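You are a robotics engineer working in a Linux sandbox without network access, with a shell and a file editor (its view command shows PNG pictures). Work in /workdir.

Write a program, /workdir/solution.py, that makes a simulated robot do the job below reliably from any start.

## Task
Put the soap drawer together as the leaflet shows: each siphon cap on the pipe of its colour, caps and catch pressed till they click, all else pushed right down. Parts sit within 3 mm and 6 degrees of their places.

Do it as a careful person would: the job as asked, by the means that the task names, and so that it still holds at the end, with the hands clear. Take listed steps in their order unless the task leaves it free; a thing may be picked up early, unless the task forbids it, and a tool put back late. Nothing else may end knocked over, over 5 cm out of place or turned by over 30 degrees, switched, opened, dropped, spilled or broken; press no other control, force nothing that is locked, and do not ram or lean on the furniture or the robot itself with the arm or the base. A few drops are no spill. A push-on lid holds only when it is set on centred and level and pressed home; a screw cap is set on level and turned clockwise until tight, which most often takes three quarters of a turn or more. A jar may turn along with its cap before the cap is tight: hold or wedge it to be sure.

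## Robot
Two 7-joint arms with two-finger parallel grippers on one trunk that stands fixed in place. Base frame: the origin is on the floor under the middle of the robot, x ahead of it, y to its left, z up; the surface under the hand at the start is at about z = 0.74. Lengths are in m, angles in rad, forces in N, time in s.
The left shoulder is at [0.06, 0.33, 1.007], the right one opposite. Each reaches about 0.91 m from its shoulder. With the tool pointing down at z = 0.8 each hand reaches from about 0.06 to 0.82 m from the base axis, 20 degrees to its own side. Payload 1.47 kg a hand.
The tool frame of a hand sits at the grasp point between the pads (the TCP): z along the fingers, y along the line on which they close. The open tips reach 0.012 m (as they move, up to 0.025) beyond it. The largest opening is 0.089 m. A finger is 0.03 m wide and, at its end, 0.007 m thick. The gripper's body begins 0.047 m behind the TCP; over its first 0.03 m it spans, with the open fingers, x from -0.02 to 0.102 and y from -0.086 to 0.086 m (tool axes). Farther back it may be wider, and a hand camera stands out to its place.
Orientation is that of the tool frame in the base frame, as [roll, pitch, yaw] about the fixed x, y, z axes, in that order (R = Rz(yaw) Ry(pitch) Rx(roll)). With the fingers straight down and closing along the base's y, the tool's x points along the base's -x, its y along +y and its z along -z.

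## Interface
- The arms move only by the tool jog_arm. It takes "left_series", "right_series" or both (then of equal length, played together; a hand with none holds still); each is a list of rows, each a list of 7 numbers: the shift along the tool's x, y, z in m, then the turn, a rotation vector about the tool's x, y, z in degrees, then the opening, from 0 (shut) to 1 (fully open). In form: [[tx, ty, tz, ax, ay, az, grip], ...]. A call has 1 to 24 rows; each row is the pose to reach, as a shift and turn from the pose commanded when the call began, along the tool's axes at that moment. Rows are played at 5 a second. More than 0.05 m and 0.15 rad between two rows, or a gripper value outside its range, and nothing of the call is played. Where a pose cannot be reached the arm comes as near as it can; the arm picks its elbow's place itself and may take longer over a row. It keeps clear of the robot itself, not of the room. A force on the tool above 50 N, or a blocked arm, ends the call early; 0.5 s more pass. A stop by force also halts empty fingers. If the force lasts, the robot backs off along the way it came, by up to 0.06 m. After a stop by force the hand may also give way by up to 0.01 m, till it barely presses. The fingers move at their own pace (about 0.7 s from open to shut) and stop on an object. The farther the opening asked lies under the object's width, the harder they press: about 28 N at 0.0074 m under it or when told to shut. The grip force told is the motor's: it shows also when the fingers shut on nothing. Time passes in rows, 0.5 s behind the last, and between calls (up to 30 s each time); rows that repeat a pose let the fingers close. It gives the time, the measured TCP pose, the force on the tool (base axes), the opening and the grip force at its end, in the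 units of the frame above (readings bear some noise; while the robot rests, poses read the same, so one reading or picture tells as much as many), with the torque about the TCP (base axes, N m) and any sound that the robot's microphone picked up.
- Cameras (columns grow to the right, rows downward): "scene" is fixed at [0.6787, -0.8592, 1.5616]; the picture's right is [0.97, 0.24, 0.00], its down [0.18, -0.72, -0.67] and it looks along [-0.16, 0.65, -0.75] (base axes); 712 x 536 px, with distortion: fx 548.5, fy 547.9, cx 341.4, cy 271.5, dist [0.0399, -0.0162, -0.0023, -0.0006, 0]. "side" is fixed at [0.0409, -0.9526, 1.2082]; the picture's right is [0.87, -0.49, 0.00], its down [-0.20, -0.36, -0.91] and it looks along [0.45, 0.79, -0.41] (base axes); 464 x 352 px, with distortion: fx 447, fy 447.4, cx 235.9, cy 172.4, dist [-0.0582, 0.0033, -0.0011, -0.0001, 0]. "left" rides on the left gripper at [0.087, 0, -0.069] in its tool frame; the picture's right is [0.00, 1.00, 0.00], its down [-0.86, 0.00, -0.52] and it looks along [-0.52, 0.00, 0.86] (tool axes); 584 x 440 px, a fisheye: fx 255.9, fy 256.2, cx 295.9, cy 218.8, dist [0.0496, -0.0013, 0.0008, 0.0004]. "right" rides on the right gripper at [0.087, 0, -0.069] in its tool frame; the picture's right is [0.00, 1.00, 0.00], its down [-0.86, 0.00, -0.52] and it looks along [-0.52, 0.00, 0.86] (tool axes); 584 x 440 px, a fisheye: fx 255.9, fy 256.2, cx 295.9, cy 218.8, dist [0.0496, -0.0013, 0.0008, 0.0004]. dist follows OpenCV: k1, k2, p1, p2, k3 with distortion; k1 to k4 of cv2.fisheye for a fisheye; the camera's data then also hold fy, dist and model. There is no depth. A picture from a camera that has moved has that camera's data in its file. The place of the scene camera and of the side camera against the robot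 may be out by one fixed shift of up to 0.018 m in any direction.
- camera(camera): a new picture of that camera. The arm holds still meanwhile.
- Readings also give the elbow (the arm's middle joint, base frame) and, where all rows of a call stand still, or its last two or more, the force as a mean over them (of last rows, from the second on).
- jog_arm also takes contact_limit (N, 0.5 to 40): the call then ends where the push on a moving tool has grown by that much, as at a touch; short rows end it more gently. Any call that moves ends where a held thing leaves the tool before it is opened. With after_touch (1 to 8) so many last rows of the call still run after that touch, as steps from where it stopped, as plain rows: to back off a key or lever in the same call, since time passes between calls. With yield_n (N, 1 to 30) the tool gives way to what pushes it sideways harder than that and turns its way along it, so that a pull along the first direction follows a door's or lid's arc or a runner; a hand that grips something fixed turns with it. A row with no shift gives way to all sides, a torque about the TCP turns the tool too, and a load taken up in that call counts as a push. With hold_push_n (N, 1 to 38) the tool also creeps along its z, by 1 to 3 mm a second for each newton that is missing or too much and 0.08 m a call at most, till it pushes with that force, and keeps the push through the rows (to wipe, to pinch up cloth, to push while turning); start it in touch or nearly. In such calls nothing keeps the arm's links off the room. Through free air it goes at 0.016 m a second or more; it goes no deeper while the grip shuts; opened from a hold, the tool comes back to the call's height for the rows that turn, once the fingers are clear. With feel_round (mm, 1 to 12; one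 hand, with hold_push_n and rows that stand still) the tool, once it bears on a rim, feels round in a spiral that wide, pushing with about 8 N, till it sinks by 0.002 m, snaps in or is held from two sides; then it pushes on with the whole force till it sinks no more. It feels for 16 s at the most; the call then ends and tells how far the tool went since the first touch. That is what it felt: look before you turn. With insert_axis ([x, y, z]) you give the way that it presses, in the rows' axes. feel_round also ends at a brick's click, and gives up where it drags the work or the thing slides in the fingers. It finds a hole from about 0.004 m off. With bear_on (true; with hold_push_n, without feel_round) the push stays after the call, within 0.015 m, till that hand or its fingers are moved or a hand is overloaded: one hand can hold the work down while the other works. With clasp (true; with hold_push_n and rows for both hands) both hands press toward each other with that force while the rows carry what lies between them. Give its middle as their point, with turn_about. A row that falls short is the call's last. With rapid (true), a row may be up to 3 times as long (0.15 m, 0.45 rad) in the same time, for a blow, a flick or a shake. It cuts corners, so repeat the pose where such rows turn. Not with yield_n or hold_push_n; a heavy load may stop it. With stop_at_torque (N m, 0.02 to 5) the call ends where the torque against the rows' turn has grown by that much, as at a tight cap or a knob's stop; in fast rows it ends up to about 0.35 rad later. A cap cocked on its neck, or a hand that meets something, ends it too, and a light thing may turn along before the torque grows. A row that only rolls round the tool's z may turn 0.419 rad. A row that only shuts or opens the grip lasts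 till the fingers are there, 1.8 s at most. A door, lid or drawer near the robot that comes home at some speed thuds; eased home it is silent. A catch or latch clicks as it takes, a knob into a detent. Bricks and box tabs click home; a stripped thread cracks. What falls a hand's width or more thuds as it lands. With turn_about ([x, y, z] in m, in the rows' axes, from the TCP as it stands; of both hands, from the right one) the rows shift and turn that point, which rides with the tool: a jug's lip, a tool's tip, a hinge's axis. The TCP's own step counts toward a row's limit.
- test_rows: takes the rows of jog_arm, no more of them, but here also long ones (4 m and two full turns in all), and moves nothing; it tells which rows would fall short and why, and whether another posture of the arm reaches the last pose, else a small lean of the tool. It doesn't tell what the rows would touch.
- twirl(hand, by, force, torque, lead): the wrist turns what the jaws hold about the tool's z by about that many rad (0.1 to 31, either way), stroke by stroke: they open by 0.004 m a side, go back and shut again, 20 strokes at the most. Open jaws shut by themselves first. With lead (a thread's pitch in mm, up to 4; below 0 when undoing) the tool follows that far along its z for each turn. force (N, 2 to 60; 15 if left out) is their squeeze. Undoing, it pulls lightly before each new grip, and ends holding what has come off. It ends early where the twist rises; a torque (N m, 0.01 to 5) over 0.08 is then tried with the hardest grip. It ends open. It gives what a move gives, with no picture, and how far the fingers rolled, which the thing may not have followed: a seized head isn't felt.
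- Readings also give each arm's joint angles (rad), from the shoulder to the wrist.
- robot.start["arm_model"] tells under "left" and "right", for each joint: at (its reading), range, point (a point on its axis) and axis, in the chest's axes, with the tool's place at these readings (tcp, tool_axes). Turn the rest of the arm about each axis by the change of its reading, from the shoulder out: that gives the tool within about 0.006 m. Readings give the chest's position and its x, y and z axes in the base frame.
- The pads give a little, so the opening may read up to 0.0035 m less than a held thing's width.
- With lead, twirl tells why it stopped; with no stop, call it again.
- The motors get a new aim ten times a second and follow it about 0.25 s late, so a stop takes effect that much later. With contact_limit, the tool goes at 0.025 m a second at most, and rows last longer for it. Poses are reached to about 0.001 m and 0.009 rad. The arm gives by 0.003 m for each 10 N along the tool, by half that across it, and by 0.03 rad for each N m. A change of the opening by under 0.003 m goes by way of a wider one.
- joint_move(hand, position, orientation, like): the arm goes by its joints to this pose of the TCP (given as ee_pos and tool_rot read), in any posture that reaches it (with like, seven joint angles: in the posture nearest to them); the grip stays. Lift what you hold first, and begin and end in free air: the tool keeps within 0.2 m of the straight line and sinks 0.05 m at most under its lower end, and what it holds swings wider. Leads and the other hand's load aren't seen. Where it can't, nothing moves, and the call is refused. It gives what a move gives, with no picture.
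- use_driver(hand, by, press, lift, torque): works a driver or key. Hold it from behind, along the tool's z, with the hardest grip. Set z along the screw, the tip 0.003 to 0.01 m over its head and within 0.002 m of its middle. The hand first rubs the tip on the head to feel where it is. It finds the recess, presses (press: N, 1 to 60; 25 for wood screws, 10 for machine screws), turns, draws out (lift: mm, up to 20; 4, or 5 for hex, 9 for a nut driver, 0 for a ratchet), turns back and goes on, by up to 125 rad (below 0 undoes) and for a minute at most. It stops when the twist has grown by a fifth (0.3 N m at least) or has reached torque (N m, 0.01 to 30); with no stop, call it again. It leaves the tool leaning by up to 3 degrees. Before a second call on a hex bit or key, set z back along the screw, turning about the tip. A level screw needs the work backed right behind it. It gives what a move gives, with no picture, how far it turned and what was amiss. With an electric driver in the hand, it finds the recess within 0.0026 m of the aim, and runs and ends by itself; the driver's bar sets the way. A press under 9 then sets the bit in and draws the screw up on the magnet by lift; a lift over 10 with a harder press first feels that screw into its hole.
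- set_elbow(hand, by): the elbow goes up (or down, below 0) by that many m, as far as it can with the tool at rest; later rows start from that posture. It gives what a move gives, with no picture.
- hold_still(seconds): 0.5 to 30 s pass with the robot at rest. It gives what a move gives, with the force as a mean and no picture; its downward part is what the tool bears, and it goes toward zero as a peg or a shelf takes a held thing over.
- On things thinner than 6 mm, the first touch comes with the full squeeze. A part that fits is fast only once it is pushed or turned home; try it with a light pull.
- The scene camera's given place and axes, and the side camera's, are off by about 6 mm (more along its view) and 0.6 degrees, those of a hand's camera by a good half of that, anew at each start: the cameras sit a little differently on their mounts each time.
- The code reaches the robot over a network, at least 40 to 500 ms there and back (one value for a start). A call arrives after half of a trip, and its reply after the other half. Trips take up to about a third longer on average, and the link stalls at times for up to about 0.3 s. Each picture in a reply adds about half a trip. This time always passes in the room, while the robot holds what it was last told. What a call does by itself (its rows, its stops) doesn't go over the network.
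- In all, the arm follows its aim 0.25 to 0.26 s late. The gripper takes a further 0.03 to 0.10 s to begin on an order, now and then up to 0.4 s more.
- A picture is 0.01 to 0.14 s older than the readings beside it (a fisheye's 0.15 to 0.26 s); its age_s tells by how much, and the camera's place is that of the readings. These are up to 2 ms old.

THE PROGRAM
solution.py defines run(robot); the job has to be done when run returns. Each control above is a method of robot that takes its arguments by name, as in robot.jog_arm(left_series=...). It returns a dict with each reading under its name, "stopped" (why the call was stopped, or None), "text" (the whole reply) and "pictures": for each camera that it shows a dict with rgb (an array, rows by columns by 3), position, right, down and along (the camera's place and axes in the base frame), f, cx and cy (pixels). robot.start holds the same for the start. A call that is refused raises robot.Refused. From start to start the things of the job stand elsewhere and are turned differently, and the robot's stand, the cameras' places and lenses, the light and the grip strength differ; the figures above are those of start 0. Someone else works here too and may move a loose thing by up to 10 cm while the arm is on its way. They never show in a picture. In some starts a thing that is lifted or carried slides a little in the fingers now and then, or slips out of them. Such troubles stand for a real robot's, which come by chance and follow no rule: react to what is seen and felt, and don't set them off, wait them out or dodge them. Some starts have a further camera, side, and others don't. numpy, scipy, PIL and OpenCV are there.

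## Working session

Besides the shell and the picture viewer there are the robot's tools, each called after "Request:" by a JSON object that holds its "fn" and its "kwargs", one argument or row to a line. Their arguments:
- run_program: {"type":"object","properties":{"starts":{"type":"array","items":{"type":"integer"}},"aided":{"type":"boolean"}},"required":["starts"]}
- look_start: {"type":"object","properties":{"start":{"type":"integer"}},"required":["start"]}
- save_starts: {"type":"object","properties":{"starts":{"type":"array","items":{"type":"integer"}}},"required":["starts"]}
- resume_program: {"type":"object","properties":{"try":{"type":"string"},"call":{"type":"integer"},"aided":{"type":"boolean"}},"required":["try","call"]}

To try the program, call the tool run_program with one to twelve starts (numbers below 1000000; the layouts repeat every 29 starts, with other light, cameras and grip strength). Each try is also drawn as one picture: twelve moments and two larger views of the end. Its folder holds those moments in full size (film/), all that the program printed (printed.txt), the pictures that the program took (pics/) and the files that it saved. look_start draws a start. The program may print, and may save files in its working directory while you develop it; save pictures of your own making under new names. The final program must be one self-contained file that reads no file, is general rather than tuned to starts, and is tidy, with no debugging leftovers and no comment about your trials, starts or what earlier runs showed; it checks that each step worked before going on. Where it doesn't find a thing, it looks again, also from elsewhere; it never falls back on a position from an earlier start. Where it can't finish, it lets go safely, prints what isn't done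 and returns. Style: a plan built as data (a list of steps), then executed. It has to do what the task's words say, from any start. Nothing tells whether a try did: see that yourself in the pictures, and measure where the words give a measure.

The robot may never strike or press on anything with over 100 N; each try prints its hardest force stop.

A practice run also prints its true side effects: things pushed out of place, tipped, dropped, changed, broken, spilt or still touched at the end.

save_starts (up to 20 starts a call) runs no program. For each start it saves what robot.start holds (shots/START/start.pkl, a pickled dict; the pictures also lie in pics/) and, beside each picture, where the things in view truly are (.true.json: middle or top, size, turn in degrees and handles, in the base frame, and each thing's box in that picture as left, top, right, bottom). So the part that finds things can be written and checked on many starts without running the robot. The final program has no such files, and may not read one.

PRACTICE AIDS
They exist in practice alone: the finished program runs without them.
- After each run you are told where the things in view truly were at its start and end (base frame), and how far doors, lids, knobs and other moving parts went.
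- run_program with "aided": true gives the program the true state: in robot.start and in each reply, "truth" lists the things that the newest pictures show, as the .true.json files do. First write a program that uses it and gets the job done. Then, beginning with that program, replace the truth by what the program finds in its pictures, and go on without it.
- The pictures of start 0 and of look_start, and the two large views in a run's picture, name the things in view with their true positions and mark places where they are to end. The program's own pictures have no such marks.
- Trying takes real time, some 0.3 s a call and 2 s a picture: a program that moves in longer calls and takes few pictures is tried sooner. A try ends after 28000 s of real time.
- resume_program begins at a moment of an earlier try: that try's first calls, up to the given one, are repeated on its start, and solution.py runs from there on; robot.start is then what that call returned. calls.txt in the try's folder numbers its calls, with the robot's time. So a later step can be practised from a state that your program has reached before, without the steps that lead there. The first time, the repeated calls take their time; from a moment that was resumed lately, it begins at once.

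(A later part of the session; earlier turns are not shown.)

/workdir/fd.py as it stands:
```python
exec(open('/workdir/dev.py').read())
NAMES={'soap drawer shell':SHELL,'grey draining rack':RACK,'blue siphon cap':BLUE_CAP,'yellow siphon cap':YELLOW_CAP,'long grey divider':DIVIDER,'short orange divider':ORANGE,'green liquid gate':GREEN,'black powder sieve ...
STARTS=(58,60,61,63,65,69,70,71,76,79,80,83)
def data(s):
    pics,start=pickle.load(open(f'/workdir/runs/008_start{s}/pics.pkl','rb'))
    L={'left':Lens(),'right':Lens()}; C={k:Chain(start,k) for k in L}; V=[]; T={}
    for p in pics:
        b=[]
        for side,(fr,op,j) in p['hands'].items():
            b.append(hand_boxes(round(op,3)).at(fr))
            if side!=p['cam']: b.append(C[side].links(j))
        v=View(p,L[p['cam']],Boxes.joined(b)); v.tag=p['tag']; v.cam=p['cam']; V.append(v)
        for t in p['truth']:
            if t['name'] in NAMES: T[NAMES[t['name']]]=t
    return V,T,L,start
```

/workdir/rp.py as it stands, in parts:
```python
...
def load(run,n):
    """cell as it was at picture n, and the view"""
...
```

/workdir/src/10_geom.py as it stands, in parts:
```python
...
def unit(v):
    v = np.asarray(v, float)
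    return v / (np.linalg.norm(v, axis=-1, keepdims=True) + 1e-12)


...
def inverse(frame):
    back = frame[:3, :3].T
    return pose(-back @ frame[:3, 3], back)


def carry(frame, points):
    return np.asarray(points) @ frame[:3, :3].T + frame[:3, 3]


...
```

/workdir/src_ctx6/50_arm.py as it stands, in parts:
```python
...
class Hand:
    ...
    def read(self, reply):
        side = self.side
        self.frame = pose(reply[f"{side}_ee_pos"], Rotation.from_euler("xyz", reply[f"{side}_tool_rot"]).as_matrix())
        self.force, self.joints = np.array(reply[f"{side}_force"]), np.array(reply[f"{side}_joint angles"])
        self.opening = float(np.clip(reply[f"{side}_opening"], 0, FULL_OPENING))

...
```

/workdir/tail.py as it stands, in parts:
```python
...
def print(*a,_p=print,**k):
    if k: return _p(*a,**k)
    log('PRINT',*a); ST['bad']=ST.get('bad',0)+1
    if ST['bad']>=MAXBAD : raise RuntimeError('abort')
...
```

```bash
cd /workdir && cat > q8.py <<'E'
exec(open('/workdir/rp.py').read())
C=[]
for d in glob.glob('runs/01[24]_*'):
  for f in sorted(glob.glob(d+'/p[0-9]*.pkl'))[17:]:
    p,side,st,_=pickle.load(open(f,'rb')); o=st['hands']['left' if side=='right' else 'right']
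    if not o['load']: continue
    e=carry(inverse(o['frame']),np.array(p['position'])); u=unit(e-[0,0,-0.015])
    C.append((abs(u[0]),abs(u[1]),d[5:],int(f[-7:-4]),round(o['opening'],3),np.linalg.norm(e),u[0]))
pickle.dump(C,open('/tmp/C.pkl','wb'))
for c in sorted(C,reverse=True)[:8]: print(c)
for c in sorted(C,key=lambda c:-c[1])[:3]: print(c)
E
python q8.py
```

```text
(np.float64(0.9998848546592726), np.float64(0.014070164635444827), '014_start156', 83, 0.028, np.float64(0.23206940772105225), np.float64(-0.9998848546592726))
(np.float64(0.9995787982228718), np.float64(0.004441031685831557), '014_start156', 70, 0.06, np.float64(0.24409295360579342), np.float64(-0.9995787982228718))
(np.float64(0.9931850640026886), np.float64(0.09648488412951259), '012_start137', 91, 0.028, np.float64(0.2341396805327963), np.float64(-0.9931850640026886))
(np.float64(0.9921389565052904), np.float64(0.12443842575142683), '014_start152', 22, 0.024, np.float64(0.25334425195768706), np.float64(-0.9921389565052904))
(np.float64(0.9702161110963865), np.float64(0.01273495846382946), '012_start123', 26, 0.024, np.float64(0.23908511036867186), np.float64(-0.9702161110963865))
(np.float64(0.9686795808968728), np.float64(0.24199768012224138), '012_start137', 22, 0.024, np.float64(0.25061691882233345), np.float64(-0.9686795808968728))
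(np.float64(0.9665667912617827), np.float64(0.059476864434906566), '014_start162', 78, 0.06, np.float64(0.24465759747042393), np.float64(-0.9665667912617827))
(np.float64(0.9646073347048001), np.float64(0.011494401336420618), '012_start119', 125, 0.003, np.float64(0.20276649131451674), np.float64(-0.9646073347048001))
(np.float64(0.011122010170338282), np.float64(0.9897460864961286), '014_start173', 36, 0.048, np.float64(0.1434276821258713), np.float64(0.011122010170338282))
(np.float64(0.015752203145764743), np.float64(0.9893334953601077), '014_start162', 102, 0.012, np.float64(0.24054747972074045), np.float64(0.015752203145764743))
(np.float64(0.09390657060233241), np.float64(0.9868496360501895), '012_start119', 44, 0.048, np.float64(0.1610014285650907), np.float64(0.09390657060233241))
```

```bash
cd /workdir && ls && wc -l src/* && cat build.sh && cat tail.py
```

```text
L
a.py
base.py
build.sh
cal004L.pkl
cal004R.pkl
collect.py
dev.py
e1.py
e2.py
e3.py
e4.py
e5.py
e6.py
e7.py
ed.py
exp.py
fd.py
fitheld.py
found58.pkl
found60.pkl
found61.pkl
found63.pkl
found65.pkl
found69.pkl
found70.pkl
found71.pkl
found76.pkl
found79.pkl
found80.pkl
found83.pkl
grid.py
held.py
kin.py
m1.py
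m2.py
m3.py
mock.py
o1.txt
o2.txt
par.sh
pics
q1.py
q2.py
q3.py
q4.py
q5.py
q6.py
q7.py
q8.py
q9.py
r0.pkl
r1.pkl
rp.py
runs
shots
solution.py
src
src_ctx5
src_ctx6
start0
t.py
t1.py
t2.py
t3.py
t4.py
t5.py
t6.py
t7.py
t8.py
t9.py
tail.py
v
viz.py
    17 src/00_head.py
   251 src/10_geom.py
   120 src/20_forms.py
   294 src/30_fit.py
   278 src/40_find.py
   195 src/50_arm.py
   202 src/60_cell.py
   200 src/70_look.py
   239 src/80_grasp.py
   175 src/90_act.py
   163 src/95_plan.py
  2134 total
#!/bin/sh
cd /workdir; cat src/[0-9]*.py > solution.py
[ "$1" = dev ] && cat tail.py >> solution.py
python -c "compile(open('solution.py').read(),'s','exec')" && wc -l solution.py


# ================= dev harness =================
import pickle, time, traceback, sys
LOG=open('log.txt','w'); np.set_printoptions(precision=2,suppress=True,linewidth=200)
NAMES={'soap drawer shell':SHELL,'grey draining rack':RACK,'blue siphon cap':BLUE_CAP,'yellow siphon cap':YELLOW_CAP,'long grey divider':DIVIDER,'short orange divider':ORANGE,'green liquid gate':GREEN,'black powder sieve':SIEVE,'purple gel cup':CUP,'teal softener cover':COVER,'red release catch':CATCH,'white front panel':PANEL}
ST=dict(t=0,n=0,depth=0,cell=None,pic=0,truth={})
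def log(*a): print('%4d %5.0f'%(ST['n'],ST['t']),' '*ST['depth'],*a,file=LOG,flush=True)
def brief(x):
    if isinstance(x,Kind): return x.name
    if isinstance(x,Hand): return x.side
    if isinstance(x,Step): return x.kind.name
    if isinstance(x,Stand): return '[%s w%.0f o%.0f t%.0f c%.2f]'%(x.hand.side[0],x.grasp.width*1000,x.opening*1000,np.degrees(np.arccos(min(1,-x.tool[2,2]))),x.cost)
    if isinstance(x,(bool,np.bool_,str,type(None))): return str(x)
    if isinstance(x,float): return '%.4g'%x
    return ''
def fr(F): return '%s r%s'%(np.round(F[:3,3]*1000,1),np.round(np.degrees(turn_of(F[:3,:3])),1))
def traced(name,after=None):
    f=globals()[name]
    def g(*a,**k):
        log(name,*filter(None,map(brief,a))); ST['depth']+=1
        try: r=f(*a,**k)
        except Trouble as e: log('TROUBLE',e); raise
        finally: ST['depth']-=1
        if after: after(r,*a)
        return r
    globals()[name]=g
def state(c):
    return dict(n=ST['n'],at={k.name:F for k,F in c.at.items()},fitted=[k.name for k in c.fitted],hands={h.side:dict(frame=h.frame,opening=h.opening,joints=h.joints,lens=(h.lens.twist,h.lens.weight,h.lens.cast),camera=h.camera,load=h.load and (h.load.kind.name,h.load.grasp.frame,h.load.grasp.width)) for h in c.hands},ground=c.ground and (c.ground.inland.astype(np.float32),vars(c.ground.back_row)))
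INJECT=0
def drop(r,k):
    """dev only: lets a carried part fall now and then, to practise the recovery"""
    c=ST['cell']; rng=ST.setdefault('rng',np.random.default_rng(int(abs(r.start['left_ee_pos'][0]+r.start['right_ee_pos'][1])*1e4)))
    for h in c.hands:
        key=h.side+'_series'
        if h.load and not c.other(h).load and key in k and len(k)==1 and len(k[key])>4 and h.load.kind not in ST.setdefault('dropped',[]) and h.load.kind is not SHELL and rng.random()<INJECT:
            ST['dropped'].append(h.load.kind); rows=k[key][:rng.integers(2,len(k[key])+1)]; last=rows[-1][:6]
            if len(rows)>1: r.jog_arm(**{key:rows}); last=[0.]*6
            r.jog_arm(**{key:[last+[min(1,(h.opening+0.012)/FULL_OPENING)]]*2}); rep=r.jog_arm(**{key:[[0.]*7]*2}); ST['n']+=2
            log('INJECTED DROP',h.load.kind.name,'tool',np.round(np.array(rep[h.side+'_ee_pos'])*1000)); ST['bad']=ST.get('bad',0)-1
            return rep
class Spy:
    def __init__(s,r): s.r=r; s.start=r.start; s.Refused=r.Refused
    def __getattr__(s,name):
        def call(**k):
            rep=drop(s.r,k) if INJECT and name=='jog_arm' else None
            rep=rep or getattr(s.r,name)(**k); ST['n']+=1; ST['t']=rep.get('time',ST['t'])
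            for t in rep.get('truth') or []:
                if t['name'] in NAMES: ST['truth'][NAMES[t['name']]]=t
            odd={q:v for q,v in rep.items() if q not in s.start and q not in ('truth','every row is in reach') and 'mean' not in q and 'joints allow' not in q and q!='taken' and 'stopped in' not in q}
            if (rep['stopped'] and 'as much as was asked' not in rep['stopped'] or odd) and name!='test_rows': log('~',name,str(rep['stopped'])[:120],str(odd)[:120])
            if name=='test_rows' and odd: log('~ short',str(odd)[:140])
            if name=='camera':
                ST['pic']+=1; pickle.dump((rep['pictures'][k['camera']],k['camera'],state(ST['cell']),rep.get('truth')),open('p%03d.pkl'%ST['pic'],'wb'))
            return rep
        return call
_picture=picture
def picture(cell,hand):
    v=_picture(cell,hand); v.tag='%s%d'%(hand.side[0],ST['pic']); return v
_refit=refit
def refit(cell,kind,views,frame):
    f=_refit(cell,kind,views,frame); k=0; frames=[frame]; t=ST['truth'].get(kind)
    log('refit',kind.name,','.join(v.tag for v in views),'%.2f'%f.score,'alt%d'%k*bool(k),'d',np.round((f.frame-frames[k])[:3,3]*1000,1),'%.1fdeg'%np.degrees(gap(f.frame,frames[k])[1]),*(['err',np.round(1000*(carry(f.frame,kind.shape.middle)-t['centre']))] if t else [])); return f
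_adjust=adjust
def adjust(fits,*a,**k):
    r=_adjust(fits,*a,**k); ST.setdefault('scores',[]).append(round(float(fits[0].score),2)); return r
_gauge=regauge
def regauge(cell,hand,views,*a):
    ST['scores']=[]; r=_gauge(cell,hand,views,*a); t=ST['truth'].get(hand.load.kind)
    log('gauge',','.join(v.tag for v in views),'%.2f'%r.score,ST['scores'][:6],max(ST['scores']),fr(inverse(hand.frame)@r.frame@hand.load.grasp.frame),*(['err',np.round(1000*(carry(r.frame,r.shape.middle)-t['centre']))] if t else [])); return r
_search=search
def search(cell,kind,*a):
    ST['searching']=1; f=_search(cell,kind,*a); ST['searching']=0; t=ST['truth'].get(kind)
    if f is None or f.score<0.3 or kind is DIVIDER or len(a)>2 or (t and np.linalg.norm(carry(f.frame,kind.shape.middle)-t['centre'])>0.005): log('search',kind.name,f and ('%.2f'%f.score,fr(f.frame)),t and t['centre'])
    return f
_feel=Hand.feel
def feel(h,target,limit,*a):
    r=_feel(h,target,limit,*a); log('feel',limit,r,'left',np.round((h.frame-target)[:3,3]*1000,1),'F',h.force,*(['z%.1f'%((h.held()[2,3]-TABLE)*1000)] if h.load else [])); return r
Hand.feel=feel
_open=Hand.set_opening
def set_opening(h,o): _open(h,o); log('opening %.1f -> %.1f'%(o*1000,h.opening*1000),'F',h.force)
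Hand.set_opening=set_opening
for n in ('take_stock','locate','seize','put_down','hand_over','slide','press','unwind','survey','stand_clear','regroup','set_aside'): traced(n)
traced('insert',lambda r,*a: log('clicked',r))
traced('inspect',lambda r,c,s: log('=> seen',bool(r),'off',fr(inverse(c.at[SHELL]@s.place)@c.at[s.kind]),np.array(misplacement(c,s))*[1000,1000,57.3]))
traced('carry_out',lambda r,c,s: log('==== DONE' if r else '==== FAILED',s[0].kind.name))
_Cell=Cell
def Cell(r): ST['cell']=_Cell(r); return ST['cell']
_run=run
def print(*a,_p=print,**k):
    if k: return _p(*a,**k)
    log('PRINT',*a); ST['bad']=ST.get('bad',0)+1
    if ST['bad']>=MAXBAD : raise RuntimeError('abort')
MAXBAD=8
_push=Hand.push
_rwr=right_way_round
def right_way_round(kind,fit,views):
    r=_rwr(kind,fit,views)
    if r is not fit and not ST.get('searching'): log('FLIP',kind.name,'%.2f -> %.2f'%(fit.score,r.score))
    return r
def push(h,f,*a,**k):
    _push(h,f,*a,**k); log('push',f,k or '','F',h.force,'tool',np.round(h.frame[:3,3]*1000,1),*(['z%.1f'%((h.held()[2,3]-TABLE)*1000)] if h.load else []))
Hand.push=push
def run(robot):
    pickle.dump(dict(robot.start),open('start.pkl','wb'))
    try: _run(Spy(robot))
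    except RuntimeError: log('ABORT')
    except Exception: log(traceback.format_exc()); sys.stdout.write(traceback.format_exc()[-300:])
    pickle.dump(state(ST['cell']),open('end.pkl','wb')); log('cpu',time.process_time())
```

```bash
cd /workdir && cat src/00_head.py src/10_geom.py src/20_forms.py
```

```text
"""Puts the soap drawer together as its leaflet shows, with two arms and their hand cameras.

Every thing on the table is known by its form. Its place is found by fitting that form to the
hand cameras' pictures; grasps, viewpoints and paths are then chosen by reach and clearance.
"""

import contextlib
import copy
import functools
import itertools
from dataclasses import dataclass

import cv2
import numpy as np
from scipy.ndimage import label, map_coordinates, maximum_filter1d, minimum_filter1d
from scipy.spatial import ConvexHull
from scipy.spatial.transform import Rotation

# ---------------------------------------------------------------- geometry

X, Y, Z = np.eye(3)


def unit(v):
    v = np.asarray(v, float)
    return v / (np.linalg.norm(v, axis=-1, keepdims=True) + 1e-12)


def turn(rotvec):
    return cv2.Rodrigues(np.asarray(rotvec, float))[0]


def turn_of(matrix):
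    return Rotation.from_matrix(matrix).as_rotvec()


def pose(position=(0, 0, 0), rotation=None):
    frame = np.eye(4)
    frame[:3, 3] = position
    if rotation is not None:
        frame[:3, :3] = rotation
    return frame


def inverse(frame):
    back = frame[:3, :3].T
    return pose(-back @ frame[:3, 3], back)


def carry(frame, points):
    return np.asarray(points) @ frame[:3, :3].T + frame[:3, 3]


def shifted(frame, shift):
    return pose(frame[:3, 3] + shift, frame[:3, :3])


def twist(six):
    return pose(six[:3], turn(six[3:]))


def twist_of(frame):
    return np.r_[frame[:3, 3], turn_of(frame[:3, :3])]


def gap(a, b):
    """Distance and angle between two frames."""
    cosine = (np.trace(a[:3, :3].T @ b[:3, :3]) - 1) / 2
    return np.linalg.norm(a[:3, 3] - b[:3, 3]), np.arccos(np.clip(cosine, -1, 1))


def between(a, b, share):
    swing = turn_of(a[:3, :3].T @ b[:3, :3])
    return pose(a[:3, 3] + share * (b[:3, 3] - a[:3, 3]), a[:3, :3] @ turn(share * swing))


def wrapped(angle):
    return (angle + np.pi) % (2 * np.pi) - np.pi


def swing_between(one, other):
    """The shortest turn that takes one direction to another."""
    axis = np.cross(one, other)
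    return unit(axis + 1e-9 * np.cross(one, X + 0.1 * Y)) * np.arctan2(np.linalg.norm(axis), one @ other)


def roll_between(a, b):
    """The turn about z that is left once a's z has swung onto b's."""
    left = (turn(swing_between(a[:3, 2], b[:3, 2])) @ a[:3, :3]).T @ b[:3, :3]
    return np.arctan2(left[1, 0], left[0, 0])


def standing(x, y, z, heading):
    return pose((x, y, z), turn(heading * Z))


class Boxes:
    """A set of oriented boxes, for clearance and lines of sight."""

    def __init__(self, middle, axes, half):
        self.middle, self.axes, self.half = middle, axes, half

    @staticmethod
    def spanning(spans):
        spans = np.asarray(spans, float).reshape(-1, 3, 2)
        return Boxes(spans.mean(2), np.tile(np.eye(3), (len(spans), 1, 1)),
                     np.abs(spans[:, :, 1] - spans[:, :, 0]) / 2)

    @staticmethod
    def joined(sets):
        sets = list(sets) or [Boxes.spanning([])]
        return Boxes(*(np.concatenate([getattr(s, key) for s in sets])
                       for key in ("middle", "axes", "half")))

    def at(self, frame):
        return Boxes(carry(frame, self.middle), frame[:3, :3] @ self.axes, self.half)

    def grown(self, by):
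        return Boxes(self.middle, self.axes, self.half + by)

    def lowest(self):
        return (self.middle[:, 2] - (np.abs(self.axes[:, 2]) * self.half).sum(1)).min()

    def clearance(self, other, far=0.03):
        """Least gap to the other set by separating axes, at most `far`; below 0 they overlap."""
        apart = other.middle[None] - self.middle[:, None]
        mine = np.einsum("aij,aj->ai", np.abs(self.axes), self.half)
        theirs = np.einsum("aij,aj->ai", np.abs(other.axes), other.half)
        a, b = np.nonzero((np.abs(apart) < mine[:, None] + theirs[None] + far).all(2))
        if not len(a):
            return far
        u, v = self.axes[a].transpose(0, 2, 1), other.axes[b].transpose(0, 2, 1)
        crossed = np.cross(u[:, :, None], v[:, None]).reshape(-1, 9, 3)
        lines = unit(np.concatenate([u, v, crossed + 1e-7 * u[:, :1]], 1))
        reach = np.abs(lines @ apart[a, b][:, :, None])
        reach -= np.abs(lines @ self.axes[a]) @ self.half[a][:, :, None]
        reach -= np.abs(lines @ other.axes[b]) @ other.half[b][:, :, None]
        return min(far, reach.max(1).min())

    def hide(self, eye, points):
        """Which points lie behind a box as seen from the eye."""
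        start = np.einsum("bi,bij->jb", eye - self.middle, self.axes).astype(np.float32)[..., None]
        way = (self.axes.transpose(2, 0, 1) @ (points - eye).T).astype(np.float32) + np.float32(1e-12)
        middle, spread = -start / way, self.half.T.astype(np.float32)[..., None] / np.abs(way)
        enter, leave = (middle - spread).max(0), (middle + spread).min(0)
        return ((enter < leave) & (enter > 0) & (enter < 1)).any(0)


class Prism:
    """A convex outline drawn out along one axis (given in mm)."""

    def __init__(self, outline, axis, low, high, colour=None, drawn=True):
        flat = np.asarray(outline, float) / 1000
        if cv2.contourArea((flat * 1000).astype(np.float32), True) < 0:
            flat = flat[::-1]
        along = np.eye(3)[axis]
        ring = flat @ np.roll(np.eye(3), -axis - 1, 0)[:2]
        low, high = sorted((low / 1000, high / 1000))
        sides = unit(np.cross(np.roll(ring, -1, 0) - ring, along))
        self.colour, self.drawn = colour, drawn
        self.corners = np.concatenate([ring + low * along, ring + high * along])
        self.normals = np.concatenate([sides, [-along, along]])
        self.offsets = np.r_[(sides * ring).sum(1), -low, high]
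        self.edges = []
        for k, (here, ahead) in enumerate(zip(ring, np.roll(ring, -1, 0))):
            self.edges += [(here + low * along, ahead + low * along, sides[k], -along),
                           (here + high * along, ahead + high * along, sides[k], along),
                           (here + low * along, here + high * along, sides[k], sides[k - 1])]

    def holds(self, points):
        return (points @ self.normals.T < self.offsets).all(1)

    def filling(self):
        """Points some 3 mm apart all through it."""
        lines = [np.linspace(low, high, 2 * int((high - low) / 0.003) + 3)[1::2]
                 for low, high in zip(self.corners.min(0), self.corners.max(0))]
        points = np.stack(np.meshgrid(*lines), -1).reshape(-1, 3)
        return points[self.holds(points)]

    def hides(self, eye, points):
        room = self.offsets - self.normals @ eye
        closing = (points - eye) @ self.normals.T
        closing[np.abs(closing) < 1e-12] = 1e-12
        crossing = room / closing
        enter = np.where(closing < 0, crossing, 0).max(1)
        return enter < np.where(closing > 0, crossing, 1).min(1).clip(max=1)


def block(x, y, z, **more):
    return Prism([(x[0], y[0]), (x[1], y[0]), (x[1], y[1]), (x[0], y[1])], 2, *z, **more)


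def rounded(x, y, radius, steps=3):
    """The outline of a rectangle with round corners."""
    centres = [(x[1] - radius, y[1] - radius), (x[0] + radius, y[1] - radius),
               (x[0] + radius, y[0] + radius), (x[1] - radius, y[0] + radius)]
    return [(cx + radius * np.cos(a), cy + radius * np.sin(a))
            for k, (cx, cy) in enumerate(centres)
            for a in (k + np.arange(steps + 1) / steps) * np.pi / 2]


def drum(centre, radius, z, **more):
    angles = np.arange(24) * np.pi / 12
    return Prism(np.add(centre, radius * np.c_[np.cos(angles), np.sin(angles)]), 2, *z, **more)


def plate(length, height, chamfer):
    """The outline of an upright plate whose lower corners are cut off."""
    return [(-length / 2, height), (-length / 2, chamfer), (chamfer - length / 2, 0),
            (length / 2 - chamfer, 0), (length / 2, chamfer), (length / 2, height)]


@dataclass
class Mark:
    """Tells the face that looks one way from its opposite: some points of it (mm) are darker than some plain ones."""
    facing: np.ndarray
    dark: list
    plain: list
    weight: float


class Shape:
    """A thing's form: its prisms, points along its outer edges, and boxes round the prisms."""

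    def __init__(self, colour, prisms, spacing=3.0, mark=None):
        self.colour, self.prisms, self.mark = colour, prisms, mark
        self.corners = np.concatenate([p.corners for p in prisms])
        self.boxes = Boxes.spanning([np.c_[p.corners.min(0), p.corners.max(0)] for p in prisms])
        self.middle = (self.corners.min(0) + self.corners.max(0)) / 2
        size = np.ptp(self.corners, axis=0)
        self.lengthwise = np.eye(3)[size.argmax()] * (size.max() > 2.5 * np.median(size))
        rows, colours = [], []
        for prism in (p for p in prisms if p.drawn):
            for start, end, one, other in prism.edges:
                count = max(1, round(np.linalg.norm(end - start) * 1000 / spacing))
                for share in (np.arange(count) + 0.5) / count:
                    rows.append((start + share * (end - start), unit(end - start), one, other))
                    colours.append(prism.colour or colour)
        points, tangents, ones, others = np.array(rows).transpose(1, 0, 2)
        free = np.ones(len(points), bool)
        outward, sideways = unit(ones + others), unit(ones - others)
        for step in (outward, sideways, -sideways):
            for prism in prisms:
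                free &= ~prism.holds(points + 2e-4 * step + 2e-5 * outward)
        self.points, self.tangents = points[free], tangents[free]
        self.ones, self.others, self.outward = ones[free], others[free], outward[free]
        self.colours = np.array(colours)[free]
        self.sharp = (self.ones * self.others).sum(1) < 0.5
        self.filling = np.concatenate([prism.filling() for prism in prisms])

    def footings(self):
        """The planes (outward normal, offset) on which it can rest without help."""
        planes, centre = np.unique(ConvexHull(self.corners).equations.round(6), axis=0), self.filling.mean(0)
        feet = centre - (planes[:, :3] @ centre + planes[:, 3])[:, None] * planes[:, :3]
        return planes[(feet @ planes[:, :3].T + planes[:, 3]).max(1) < 1e-5] * [1, 1, 1, -1]

    def edges_from(self, eye):
        """The edge points in sight from the eye, and which of them lie on an outline."""
        sight = eye - self.points
        one, other = (self.ones * sight).sum(1) > 0, (self.others * sight).sum(1) > 0
        outline = one != other
        seen = np.nonzero(outline | (one & other & self.sharp))[0]
        probes = self.points[seen] + 4e-4 * self.outward[seen]
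        hidden = np.zeros(len(seen), bool)
        for prism in self.prisms:
            hidden |= prism.hides(eye, probes)
        return seen[~hidden], outline[seen[~hidden]]

# ---------------------------------------------------------------- the things (sizes in mm)

TABLE = 0.74
TABLE_TINT = np.array([0.86, 1.0, 1.07])
WORK_AREA = ((0.2, 1.06), (-0.72, 0.66))
HUES = {"red": (359, 10, 0.55), "orange": (21, 11, 0.5), "yellow": (48, 14, 0.5), "green": (112, 30, 0.24),
        "teal": (168, 14, 0.22), "blue": (221, 13, 0.42), "purple": (277, 25, 0.4)}


def span(half, middle=0.0):
    return middle - half, middle + half


def collar(x, y, z, wall):
    """Four walls round the opening x by y."""
    wide, long = (x[0] - wall[0], x[1] + wall[0]), (y[0] - wall[1], y[1] + wall[1])
    return [block((wide[0], x[0]), long, z), block((x[1], wide[1]), long, z),
            block(wide, (long[0], y[0]), z), block(wide, (y[1], long[1]), z)]


@dataclass(frozen=True)
class Pinch:
    """Two faces that the pads can take: their axis and distance, points midway between them, and how far
    past such a point the finger tips may go. With no width it is a spot to press with the shut fingers."""
    axis: int
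    width: float
    points: tuple
    depths: tuple = (0,)


@dataclass(eq=False)
class Kind:
    """A thing's form and pinches, how many turns about its upright are alike, the axes about which half a turn
    leaves it looking much the same, and whether it stands."""
    name: str
    shape: Shape
    pinches: tuple = ()
    fold: int = 1
    half_turns: tuple = ()
    stands: bool = True

    def alike(self, frame):
        return [frame @ standing(0, 0, 0, 2 * np.pi * k / self.fold) for k in range(self.fold)]


def press_spots(*points):
    return Pinch(0, 0, points), Pinch(1, 0, points)


def cap(colour):
    return Kind(f"{colour} cap", Shape(colour, [drum((0, 0), 10, (0, 27.7)), drum((0, 0), 12, (27.7, 31.6))], 2),
                (Pinch(0, 24, ((0, 0, 29.6),), (12, 8)), Pinch(0, 20, ((0, 0, 8),), (6,)),
                 Pinch(0, 0, ((0, 0, 31.6),))), fold=12)


def short_plate(name, colour, length, height):
    top, aside = height - 9, length / 2 - 10
    return Kind(name, Shape(colour, [Prism(plate(length, height, 4), 0, -1.5, 1.5)], 2),
                (Pinch(0, 3, ((0, 0, top), (0, 8, top), (0, aside, top), (0, aside, 9)), (8, 4)),
                 Pinch(2, height, ((0, 0, height / 2), (0, aside - 4, height / 2)), (6, 0.5)),
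                 Pinch(1, length, ((0, 0, 12),), (6, 0.5)), *press_spots((0, 0, height))),
                fold=2, half_turns=(X,), stands=False)


SHELL = Kind("shell", Shape("white", [
    *collar(span(75.1), span(102.1), (0, 52), (2.8, 2.8)), block(span(83.8), (-104.9, -102.1), (0, 52)),
    *collar(span(8.5, 41), (110, 117.3), (14, 40), (6.3, 3.7)), block(span(14.8, 41), (105, 107), (14, 40)),
    *collar(span(23.5, -36), span(30.5, -40), (3, 11), (3, 3)),
    block((78, 82.1), (-85, 105), (27, 31)), block((-82.1, -78), (-85, 105), (27, 31)),
    drum((41, -28), 10.5, (3, 12), colour="blue"), drum((41, -28), 5.7, (3, 31.4)),
    drum((41, 60), 10.5, (3, 12), colour="yellow"), drum((41, 60), 5.7, (3, 31.4)),
    block(span(77.5), span(104.5), (0, 3.5), drawn=False),
    block(span(6, 5), (96, 102), (3, 51), drawn=False), block(span(6, 5), (-102, -96), (3, 51), drawn=False),
    block((69, 75), span(6), (3, 51), drawn=False), block((-75, -69), span(6, 45.3), (3, 51), drawn=False)]),
    (Pinch(0, 3, tuple((x, y, 45) for y in (20, -25, -60, 75) for x in (-76.5, 76.5)), (8,)),
     Pinch(1, 3, tuple((x, y, 45) for x in (-20, -40, 35) for y in (-103.5, 103.5)), (8,))))
RACK = Kind("rack", Shape("white", [
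    block(span(85), span(125), (0, 8)), *collar(span(8.6, -34), span(3.6, 80), (8, 24), (5.4, 5.9)),
    *(block(span(2.5, x), span(12, y), (8, 24)) for x in (50.5, 60.5) for y in (-72, 72)),
    *(block(span(20, -34), span(2.5, y), (8, 24)) for y in (-90, -80, -10, 0))]))
BLUE_CAP, YELLOW_CAP = cap("blue"), cap("yellow")
DIVIDER = Kind("long grey divider", Shape("white", [
    Prism(plate(202, 48, 4), 0, -1.5, 1.5),
    *(block((1.5, 7.5), span(1.5, y), (0, 47)) for y in (-3.5, 3.5)),
    *(block((-7.5, -1.5), span(1.5, y), (0, 47)) for y in (41.8, 48.8))], 2),
    (Pinch(0, 3, tuple((0, y, 39) for y in (22.6, -24, -45, 70)), (9, 5)),
     Pinch(2, 48, tuple((0, y, 24) for y in sorted(range(-80, 81, 20), key=abs)), (9, 6, 4.5, 3, 2)),
     Pinch(1, 10, tuple((x, y, z) for z in (24, 12, 36) for x, y in ((4.5, 0), (-4.5, 45.3))), (2.5,)),
     *press_spots((0, 22, 48), (0, -22, 48))), half_turns=(X, Y, Z), stands=False)
ORANGE = short_plate("orange divider", "orange", 67.7, 47.8)
GREEN = short_plate("green gate", "green", 77.7, 43.8)
SIEVE = Kind("black sieve", Shape("black", [
    block(span(38), span(21.5), (7.8, 11)), block(span(15.2), span(2.3), (11, 40)),
    block((34.5, 38), span(21.5), (0, 8)), block((-38, -34.5), span(21.5), (0, 8))], 2),
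    (Pinch(1, 4.6, ((0, 0, 32),), (11, 6)), Pinch(0, 30.4, ((0, 0, 30),), (11,)),
     Pinch(1, 43, ((0, 0, 9.5), (24, 0, 9.5)), (6,)), Pinch(0, 76, ((0, 0, 6),), (4,)), *press_spots((0, 0, 40))), fold=2)
CUP_MOUTH = Mark(Z, [(x, y, 35.7) for x in (-14, 0, 14) for y in (-20, 0, 20)],
                 [(s * x, s * y, 35.7) for s in (-1, 1) for x, y in ((21.6, -15), (21.6, 15), (-10, 28.5), (10, 28.5))], 0.2)
CUP = Kind("purple cup", Shape("purple", [Prism(rounded(span(22.7), span(29.6), 3.6), 2, 0, 35.7)], 2, CUP_MOUTH),
           (Pinch(1, 60, ((0, 0, 29), (0, 0, 18), (0, 0, 7)), (10,)),
            Pinch(0, 46, ((0, 0, 29), (0, 0, 18), (0, 0, 7)), (10,)),
            *press_spots((20, 0, 35.7), (0, 27, 35.7))), fold=2)
COVER = Kind("teal cover", Shape("teal", [
    Prism(rounded(span(37.1), span(51.1), 3.4), 2, 12, 14.9), drum((0, -18), 18, (14.9, 29)),
    block((30, 32.7), span(45.2), (0, 12)), block((-32.7, -30), span(45.2), (0, 12))], 2),
    (Pinch(1, 36, ((0, -18, 24),), (7, 4)), Pinch(0, 36, ((0, -18, 24),), (7, 4)),
     Pinch(0, 74, ((0, 0, 13.5), (0, 30, 13.5)), (7,)), *press_spots((0, -3, 29))), half_turns=(Z,))
CATCH = Kind("red catch", Shape("red", [
    block(span(14), span(7), (16, 27.6)), block(span(8.1), span(2.7), (0, 16))], 1.5),
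    (Pinch(0, 28, ((0, 0, 22), (0, 9.5, 22), (0, -9.5, 22), (0, 13, 22), (0, -13, 22)), (4, 1)),
     Pinch(1, 14.5, ((0, 0, 22), (8, 0, 22)), (5, 2)), Pinch(1, 5.5, ((0, 0, 5), (0, 0, -5)), (5,)),
     *press_spots((0, 3, 27.6), (0, 11, 27.6))), fold=2)
PANEL = Kind("white front panel", Shape("white", [
    Prism(rounded(span(6), (0, 68), 2.5), 0, -90.6, 90.6), block(span(47), (-10.5, -6), (30, 34), drawn=False),
    block((79.3, 90.5), (6, 13.5), (0, 56.5)), block((-90.5, -79.3), (6, 13.5), (0, 56.5))],
    mark=Mark(-Y, [(x, -6, 18) for x in (-30, 0, 30)], [(-60, -6, 18), (60, -6, 18)], 0.4)),
    (Pinch(1, 12, tuple((x, 0, 61) for x in (0, -25, 25)), (7, 5)),
     Pinch(2, 68, tuple((x, 0, 34) for x in (0, -30, 30, -60, 60)), (6, 3)), *press_spots((0, 0, 68))),
    half_turns=(Z,))
```

```bash
cd /workdir && cat src/30_fit.py
```

```text
# ---------------------------------------------------------------- fitting forms to pictures

def ramp(value, low, high):
    return np.clip((value - low) / (high - low), 0, 1)


def likeness(colour, rgb):
    """How much each pixel (float, 0 to 1) looks like the named colour, from 0 to 1."""
    hsv = cv2.cvtColor(rgb.reshape(-1, 1, 3), cv2.COLOR_RGB2HSV).reshape(rgb.shape)
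    hue, saturation, value = hsv[..., 0], hsv[..., 1], hsv[..., 2]

    def near(middle, width):
        return ramp(width - np.abs((hue - middle + 180) % 360 - 180), -4, 4)

    if colour in HUES:
        middle, width, least = HUES[colour]
        return near(middle, width) * ramp(saturation, least - 0.08, least + 0.08) * ramp(value, 0.03, 0.07)
    bluish = ramp((rgb[..., 2] - rgb[..., 0]) / (value + 0.03), -0.02, 0.08)
    if colour == "table":
        return bluish * near(200, 35) * (1 - ramp(saturation, 0.5, 0.62))
    if colour == "black":
        return (1 - bluish) * (1 - ramp(value, 0.25, 0.75)) * (1 - ramp(saturation * value, 0.1, 0.16))
    return (1 - bluish) * ramp(value, 0.16, 0.3) * (1 - ramp(saturation, 0.42, 0.56))


def plane_grid(area, height, pitch):
    """Points a pitch apart on a level plane, x by y."""
    x, y = np.meshgrid(*(np.arange(low, high, pitch) for low, high in area), indexing="ij")
    return np.dstack([x, y, np.full_like(x, height)]).astype(np.float32)


def camera_frame(picture):
    axes = np.c_[picture["right"], picture["down"], picture["along"]]
    return pose(picture["position"], Rotation.from_matrix(axes).as_matrix())


class Lens:
    """How a hand camera really sits, as a twist from its given place, how well that is known, and its cast."""

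    def __init__(self):
        self.twist, self.cast = np.zeros(6), np.ones(3)
        self.weight = np.diag(1 / np.array([0.0025, 0.0025, 0.005, 0.005, 0.005, 0.005]) ** 2)


class View:
    """One fisheye picture with the place of its camera and whatever of the robot blocks it."""

    def __init__(self, picture, lens, blockers):
        self.rgb = cv2.GaussianBlur(picture["rgb"].astype(np.float32) / 255, (0, 0), 0.6)
        self.given = camera_frame(picture)
        self.focal = float(picture["f"]), float(picture["fy"])
        self.centre = float(picture["cx"]), float(picture["cy"])
        self.bend = [float(k) for k in picture["dist"][3::-1]] + [1.0]
        self.lens, self.blockers = lens, blockers
        self.balance()
        self.tint = functools.lru_cache(None)(lambda colour: likeness(colour, self.rgb).astype(np.float32))

    def balance(self):
        """Takes out the picture's colour cast, going by the table top."""
        pixels, shown = self.cover(plane_grid(WORK_AREA, TABLE, 0.008))
        colours = self.sample(pixels)[shown]
        blueness = (colours[:, 2] - colours[:, 0]) / (colours.max(1) + 0.05)
        table = (blueness > 0.03) & (blueness < 0.5) & (colours[:, 1] > 0.15) & (colours[:, 1] < 0.7)
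        if table.sum() > 300:
            colour = np.median(colours[table], 0)
            self.lens.cast = np.clip(np.log(colour[1] * TABLE_TINT) / np.log(colour), 0.88, 1.12)
        self.rgb = self.rgb ** self.lens.cast.astype(np.float32)

    @property
    def frame(self):
        return self.given @ twist(self.lens.twist)

    def loosened(self, steady):
        """The same view with a lens of its own, which may shift by the arm's play; the steady lens hardly may."""
        view, play = copy.copy(self), 0.0003 if self.lens is steady else 0.001
        view.lens = copy.copy(self.lens)
        view.lens.weight = np.diag(1 / np.repeat([play, 3 * play], 3) ** 2)
        return view

    def bent(self, angle):
        return functools.reduce(lambda total, k: total * angle * angle + k, self.bend) * angle

    def image_of(self, local):
        x, y, z = np.moveaxis(local, -1, 0)
        side = np.sqrt(x * x + y * y) + 1e-12
        scale = self.bent(np.arctan2(side, z)) / side
        return np.stack([x * scale * self.focal[0] + self.centre[0], y * scale * self.focal[1] + self.centre[1]], -1)

    def rays(self, pixels):
        flat, angles = (pixels - self.centre) / self.focal, np.linspace(0, 1.5, 150)
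        angle = np.interp(np.linalg.norm(flat, axis=1), self.bent(angles), angles)
        return np.c_[unit(flat) * np.sin(angle)[:, None], np.cos(angle)] @ self.frame[:3, :3].T

    def pixels(self, points):
        return self.image_of(carry(inverse(self.frame), points))

    def shows(self, pixels):
        """Which pixels lie in the picture and in the lens's circle."""
        rows, columns = self.rgb.shape[:2]
        right, down = pixels[..., 0] - columns / 2, pixels[..., 1] - rows / 2
        return (np.abs(down) < rows / 2 - 5) & (right * right + down * down < (columns / 2) ** 2)

    def cover(self, grid, *blockers):
        """The pixels that show a fine grid, and which of its points are in the picture and not hidden."""
        coarse = grid[2::4, 2::4]
        hidden = Boxes.joined([self.blockers, *blockers]).hide(self.frame[:3, 3], coarse.reshape(-1, 3))
        hidden = cv2.resize(hidden.reshape(coarse.shape[:2]).astype(np.float32), grid.shape[1::-1])
        pixels = self.image_of(cv2.transform(grid, inverse(self.frame)[:3]))
        return pixels, self.shows(pixels) & (hidden < 0.4)

    def sample(self, pixels, image=None):
        pixels = pixels.astype(np.float32)
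        return cv2.remap(self.rgb if image is None else image, pixels[..., 0], pixels[..., 1],
                         cv2.INTER_LINEAR, borderMode=cv2.BORDER_REPLICATE)


@dataclass
class Edges:
    """Edge points of a form and where a picture shows them."""
    view: View
    points: np.ndarray
    normals: np.ndarray
    found: np.ndarray
    trust: np.ndarray
    length: np.ndarray
    outline: np.ndarray
    index: np.ndarray


def find_edges(view, shape, frame, blockers, reach):
    """Looks up to `reach` pixels across each edge in sight for the step in colour that belongs to it."""
    eye = view.frame[:3, 3]
    index, outline = shape.edges_from(carry(inverse(frame), eye))
    points = carry(frame, shape.points[index])
    here = view.pixels(points)
    keep = view.shows(here) & ~Boxes.joined([view.blockers, blockers]).hide(eye, points)
    index, outline, points, here = index[keep], outline[keep], points[keep], here[keep]
    if len(index) < 3:
        return None
    along = view.pixels(points + 1e-4 * shape.tangents[index] @ frame[:3, :3].T) - here
    length = np.linalg.norm(along, axis=1) * 1e4 * np.linalg.norm(points - eye, axis=1) / view.focal[0]
    along = unit(along)
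    normals = along[:, ::-1] * [1, -1]
    outward = view.pixels(points + 1e-4 * shape.outward[index] @ frame[:3, :3].T) - here
    normals *= np.where((normals * outward).sum(1) < 0, -1, 1)[:, None]
    steps = np.arange(-np.ceil(2 * reach) - 5, np.ceil(2 * reach) + 6) / 2
    line = here[:, None] + steps[:, None] * normals[:, None]
    strips = [view.sample(line + side * along[:, None]) for side in (-1.0, 0.0, 1.0)]
    profile = sum(strips) / 3
    change = np.linalg.norm(profile[:, 2:] - profile[:, :-2], axis=2)[:, 2:-2]
    own = np.zeros(profile.shape[:2])
    for colour in set(shape.colours[index]):
        rows = shape.colours[index] == colour
        own[rows] = likeness(colour, profile[rows])
    inner = maximum_filter1d(own, 4, origin=1)[:, :-6]
    outer = minimum_filter1d(own, 4, origin=-2)[:, 6:]
    level = profile.max(2)
    strength = np.minimum(change / (0.25 + (level[:, :-6] + level[:, 6:]) / 2), 0.5)
    crosswise = np.linalg.norm(strips[0] - strips[2], axis=2)[:, 3:-3] / 2
    fitting = np.where(outline[:, None], inner * (1 - 0.75 * outer), 0.25 * inner * outer)
    merit = np.sqrt(strength) * fitting * ramp(change - crosswise, 0, 0.02) * ramp(strength, 0.012, 0.04)
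    peak = (change[:, 1:-1] >= change[:, :-2]) & (change[:, 1:-1] > change[:, 2:])
    offsets = steps[4:-4]
    best = (merit[:, 1:-1] * peak * np.exp(-(offsets / reach) ** 2)).argmax(1)
    rows = np.arange(len(best))
    light = profile[rows[:, None], best[:, None] + np.arange(9)] ** 2.2
    rise = light[:, -1] - light[:, 0]
    passed = ((light - light[:, :1]) * rise[:, None]).sum(2) / ((rise * rise).sum(1)[:, None] + 1e-9)
    offset = offsets[best] + np.clip(2.25 - passed.clip(0, 1).sum(1) / 2, -1, 1)
    trust = np.minimum(merit[rows, best + 1] * peak[rows, best] / 0.4, 1)
    return Edges(view, shape.points[index], normals, here + offset[:, None] * normals, trust,
                 ramp(length, 0.15, 0.5), outline, index)


def misfit(edges, frame):
    """The edges' errors in pixels, and their slopes by a twist of the thing and of the camera."""
    view = edges.view
    to_camera = inverse(view.frame) @ frame
    local = carry(to_camera, edges.points)
    here = view.image_of(local)
    slope = np.stack([((view.image_of(local + 1e-5 * axis) - here) * edges.normals).sum(1)
                      for axis in np.eye(3)], 1) / 1e-5
    own = slope @ to_camera[:3, :3]
    return (((here - edges.found) * edges.normals).sum(1),
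            np.c_[own, np.cross(edges.points, own)], -np.c_[slope, np.cross(local, slope)])


@dataclass
class Fit:
    """A form being fitted. `weight` ties its frame to `prior`, as a twist in its own axes."""
    shape: Shape
    frame: np.ndarray
    weight: np.ndarray
    blockers: Boxes
    prior: np.ndarray = None
    score: float = 0.0


NEAR, FAR, WIDE = (3, 2, 1.5), (8, 5, 3, 2, 1.5), (14, 10, 7, 5, 3, 2, 1.5)


def leeway(frame, axes, shift, swing):
    """The weight for a frame that may shift along and swing about the given axes by so much."""
    own = frame[:3, :3].T @ axes
    weight = np.zeros((6, 6))
    weight[:3, :3] = own @ np.diag(1 / np.square(shift)) @ own.T
    weight[3:, 3:] = own @ np.diag(1 / np.square(swing)) @ own.T
    return weight


def doubt_of_side(fit, views):
    """How much it counts against a fit that the pictures do not show the form's mark on its side."""
    mark, middle, votes = fit.shape.mark, fit.shape.middle, 0.0
    if mark is None:
        return 0.0
    marked, dark = np.array(mark.dark + mark.plain) / 1000, np.arange(len(mark.dark + mark.plain)) < len(mark.dark)
    opposite = marked - 2 * np.outer((marked - middle) @ mark.facing, mark.facing)
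    for view in views:
        eye = view.frame[:3, 3]
        front = unit(carry(inverse(fit.frame), eye) - middle) @ mark.facing
        points = carry(fit.frame, marked if front > 0 else opposite)
        pixels = view.pixels(points)
        shown = view.shows(pixels) & ~Boxes.joined([view.blockers, fit.blockers]).hide(eye, points)
        if abs(front) > 0.3 and shown[dark].any() and shown[~dark].any():
            light = view.sample(pixels[None])[0].mean(1)
            plain = ramp(np.median(light[shown & dark]) / (light[shown & ~dark].mean() + 0.01), 0.7, 0.9)
            votes += np.sign(front) * (2 * plain - 1)
    return mark.weight * np.clip(votes, 0, 1)


def doubt_of_cover(fit, views):
    """How much it counts against a fit that the pictures show bare table where it has a white thing."""
    filling, bare = fit.shape.filling, [np.zeros(1)]
    points = carry(fit.frame, filling[np.random.default_rng(0).integers(len(filling), size=120)])
    for view in views if fit.shape.colour == "white" else ():
        pixels = view.pixels(points)
        shown = view.shows(pixels) & ~Boxes.joined([view.blockers, fit.blockers]).hide(view.frame[:3, 3], points)
        bare.append(view.sample(pixels[None], view.tint("table"))[0][shown])
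    return 0.5 * ramp(np.concatenate(bare).mean(), 0.06, 0.25)


def adjust(fits, views, reaches, calibrate=False):
    """Moves the forms, and if asked the cameras, till the forms' edges lie on those in the pictures."""
    lenses = list(dict.fromkeys(view.lens for view in views)) if calibrate else []
    former = [lens.twist.copy() for lens in lenses]
    spans = [np.arange(6 * k, 6 * k + 6) for k in range(len(fits) + len(lenses))]
    for fit in fits:
        fit.prior = fit.frame.copy() if fit.prior is None else fit.prior
    for reach in reaches:
        sets = [(k, edges) for k, fit in enumerate(fits) for view in views
                if (edges := find_edges(view, fit.shape, fit.frame, fit.blockers, reach))]
        for width in (reach / 2, reach / 3, reach / 4):
            weight, pull = np.zeros((6 * len(spans),) * 2), np.zeros(6 * len(spans))
            priors = [(fit.weight, twist_of(inverse(fit.prior) @ fit.frame)) for fit in fits]
            priors += [(lens.weight, lens.twist - old) for lens, old in zip(lenses, former)]
            for span, (tie, off) in zip(spans, priors):
                weight[np.ix_(span, span)] += tie
                pull[span] += tie @ off
            for k, edges in sets:
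                error, slopes, camera = misfit(edges, fits[k].frame)
                span = spans[k]
                if calibrate:
                    slopes = np.c_[slopes, camera]
                    span = np.r_[span, spans[len(fits) + lenses.index(edges.view.lens)]]
                share = edges.trust * edges.length / (1 + (error / width) ** 2) ** 2
                weight[np.ix_(span, span)] += slopes.T @ (slopes * share[:, None])
                pull[span] += slopes.T @ (error * share)
            step = -np.linalg.solve(weight, pull)
            for fit, span in zip(fits, spans):
                fit.frame = fit.frame @ twist(step[span])
            for lens, span in zip(lenses, spans[len(fits):]):
                lens.twist = lens.twist + step[span]
    spread = np.linalg.inv(weight)
    for lens, span in zip(lenses, spans[len(fits):]):
        lens.weight = np.linalg.inv(spread[np.ix_(span, span)])
    for k, fit in enumerate(fits):
        hits, count = 0.0, 8.0
        for edges in (edges for j, edges in sets if j == k):
            worth = np.where(edges.outline, 1.0, 0.3) * edges.length
            hits += worth @ (ramp(edges.trust, 0.07, 0.3) * np.exp(-(misfit(edges, fit.frame)[0] / 0.9) ** 2))
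            count += worth.sum()
        fit.score = hits / count * (1 - doubt_of_side(fit, views)) * (1 - doubt_of_cover(fit, views))
    return sets


def best_fit(start, frames, views, reaches=(NEAR, FAR, WIDE), steady=None):
    """The best fit from any of the frames; the first frame and the nearest reach are given the benefit."""
    def worth(k, rank):
        fit = start(frames[k])
        adjust([fit], [view.loosened(steady) for view in views], reaches[rank], calibrate=True)
        return fit.score - 0.03 * bool(k) - 0.01 * rank, fit

    return max(itertools.starmap(worth, np.ndindex(len(frames), len(reaches))), key=lambda pair: pair[0])[1]
```

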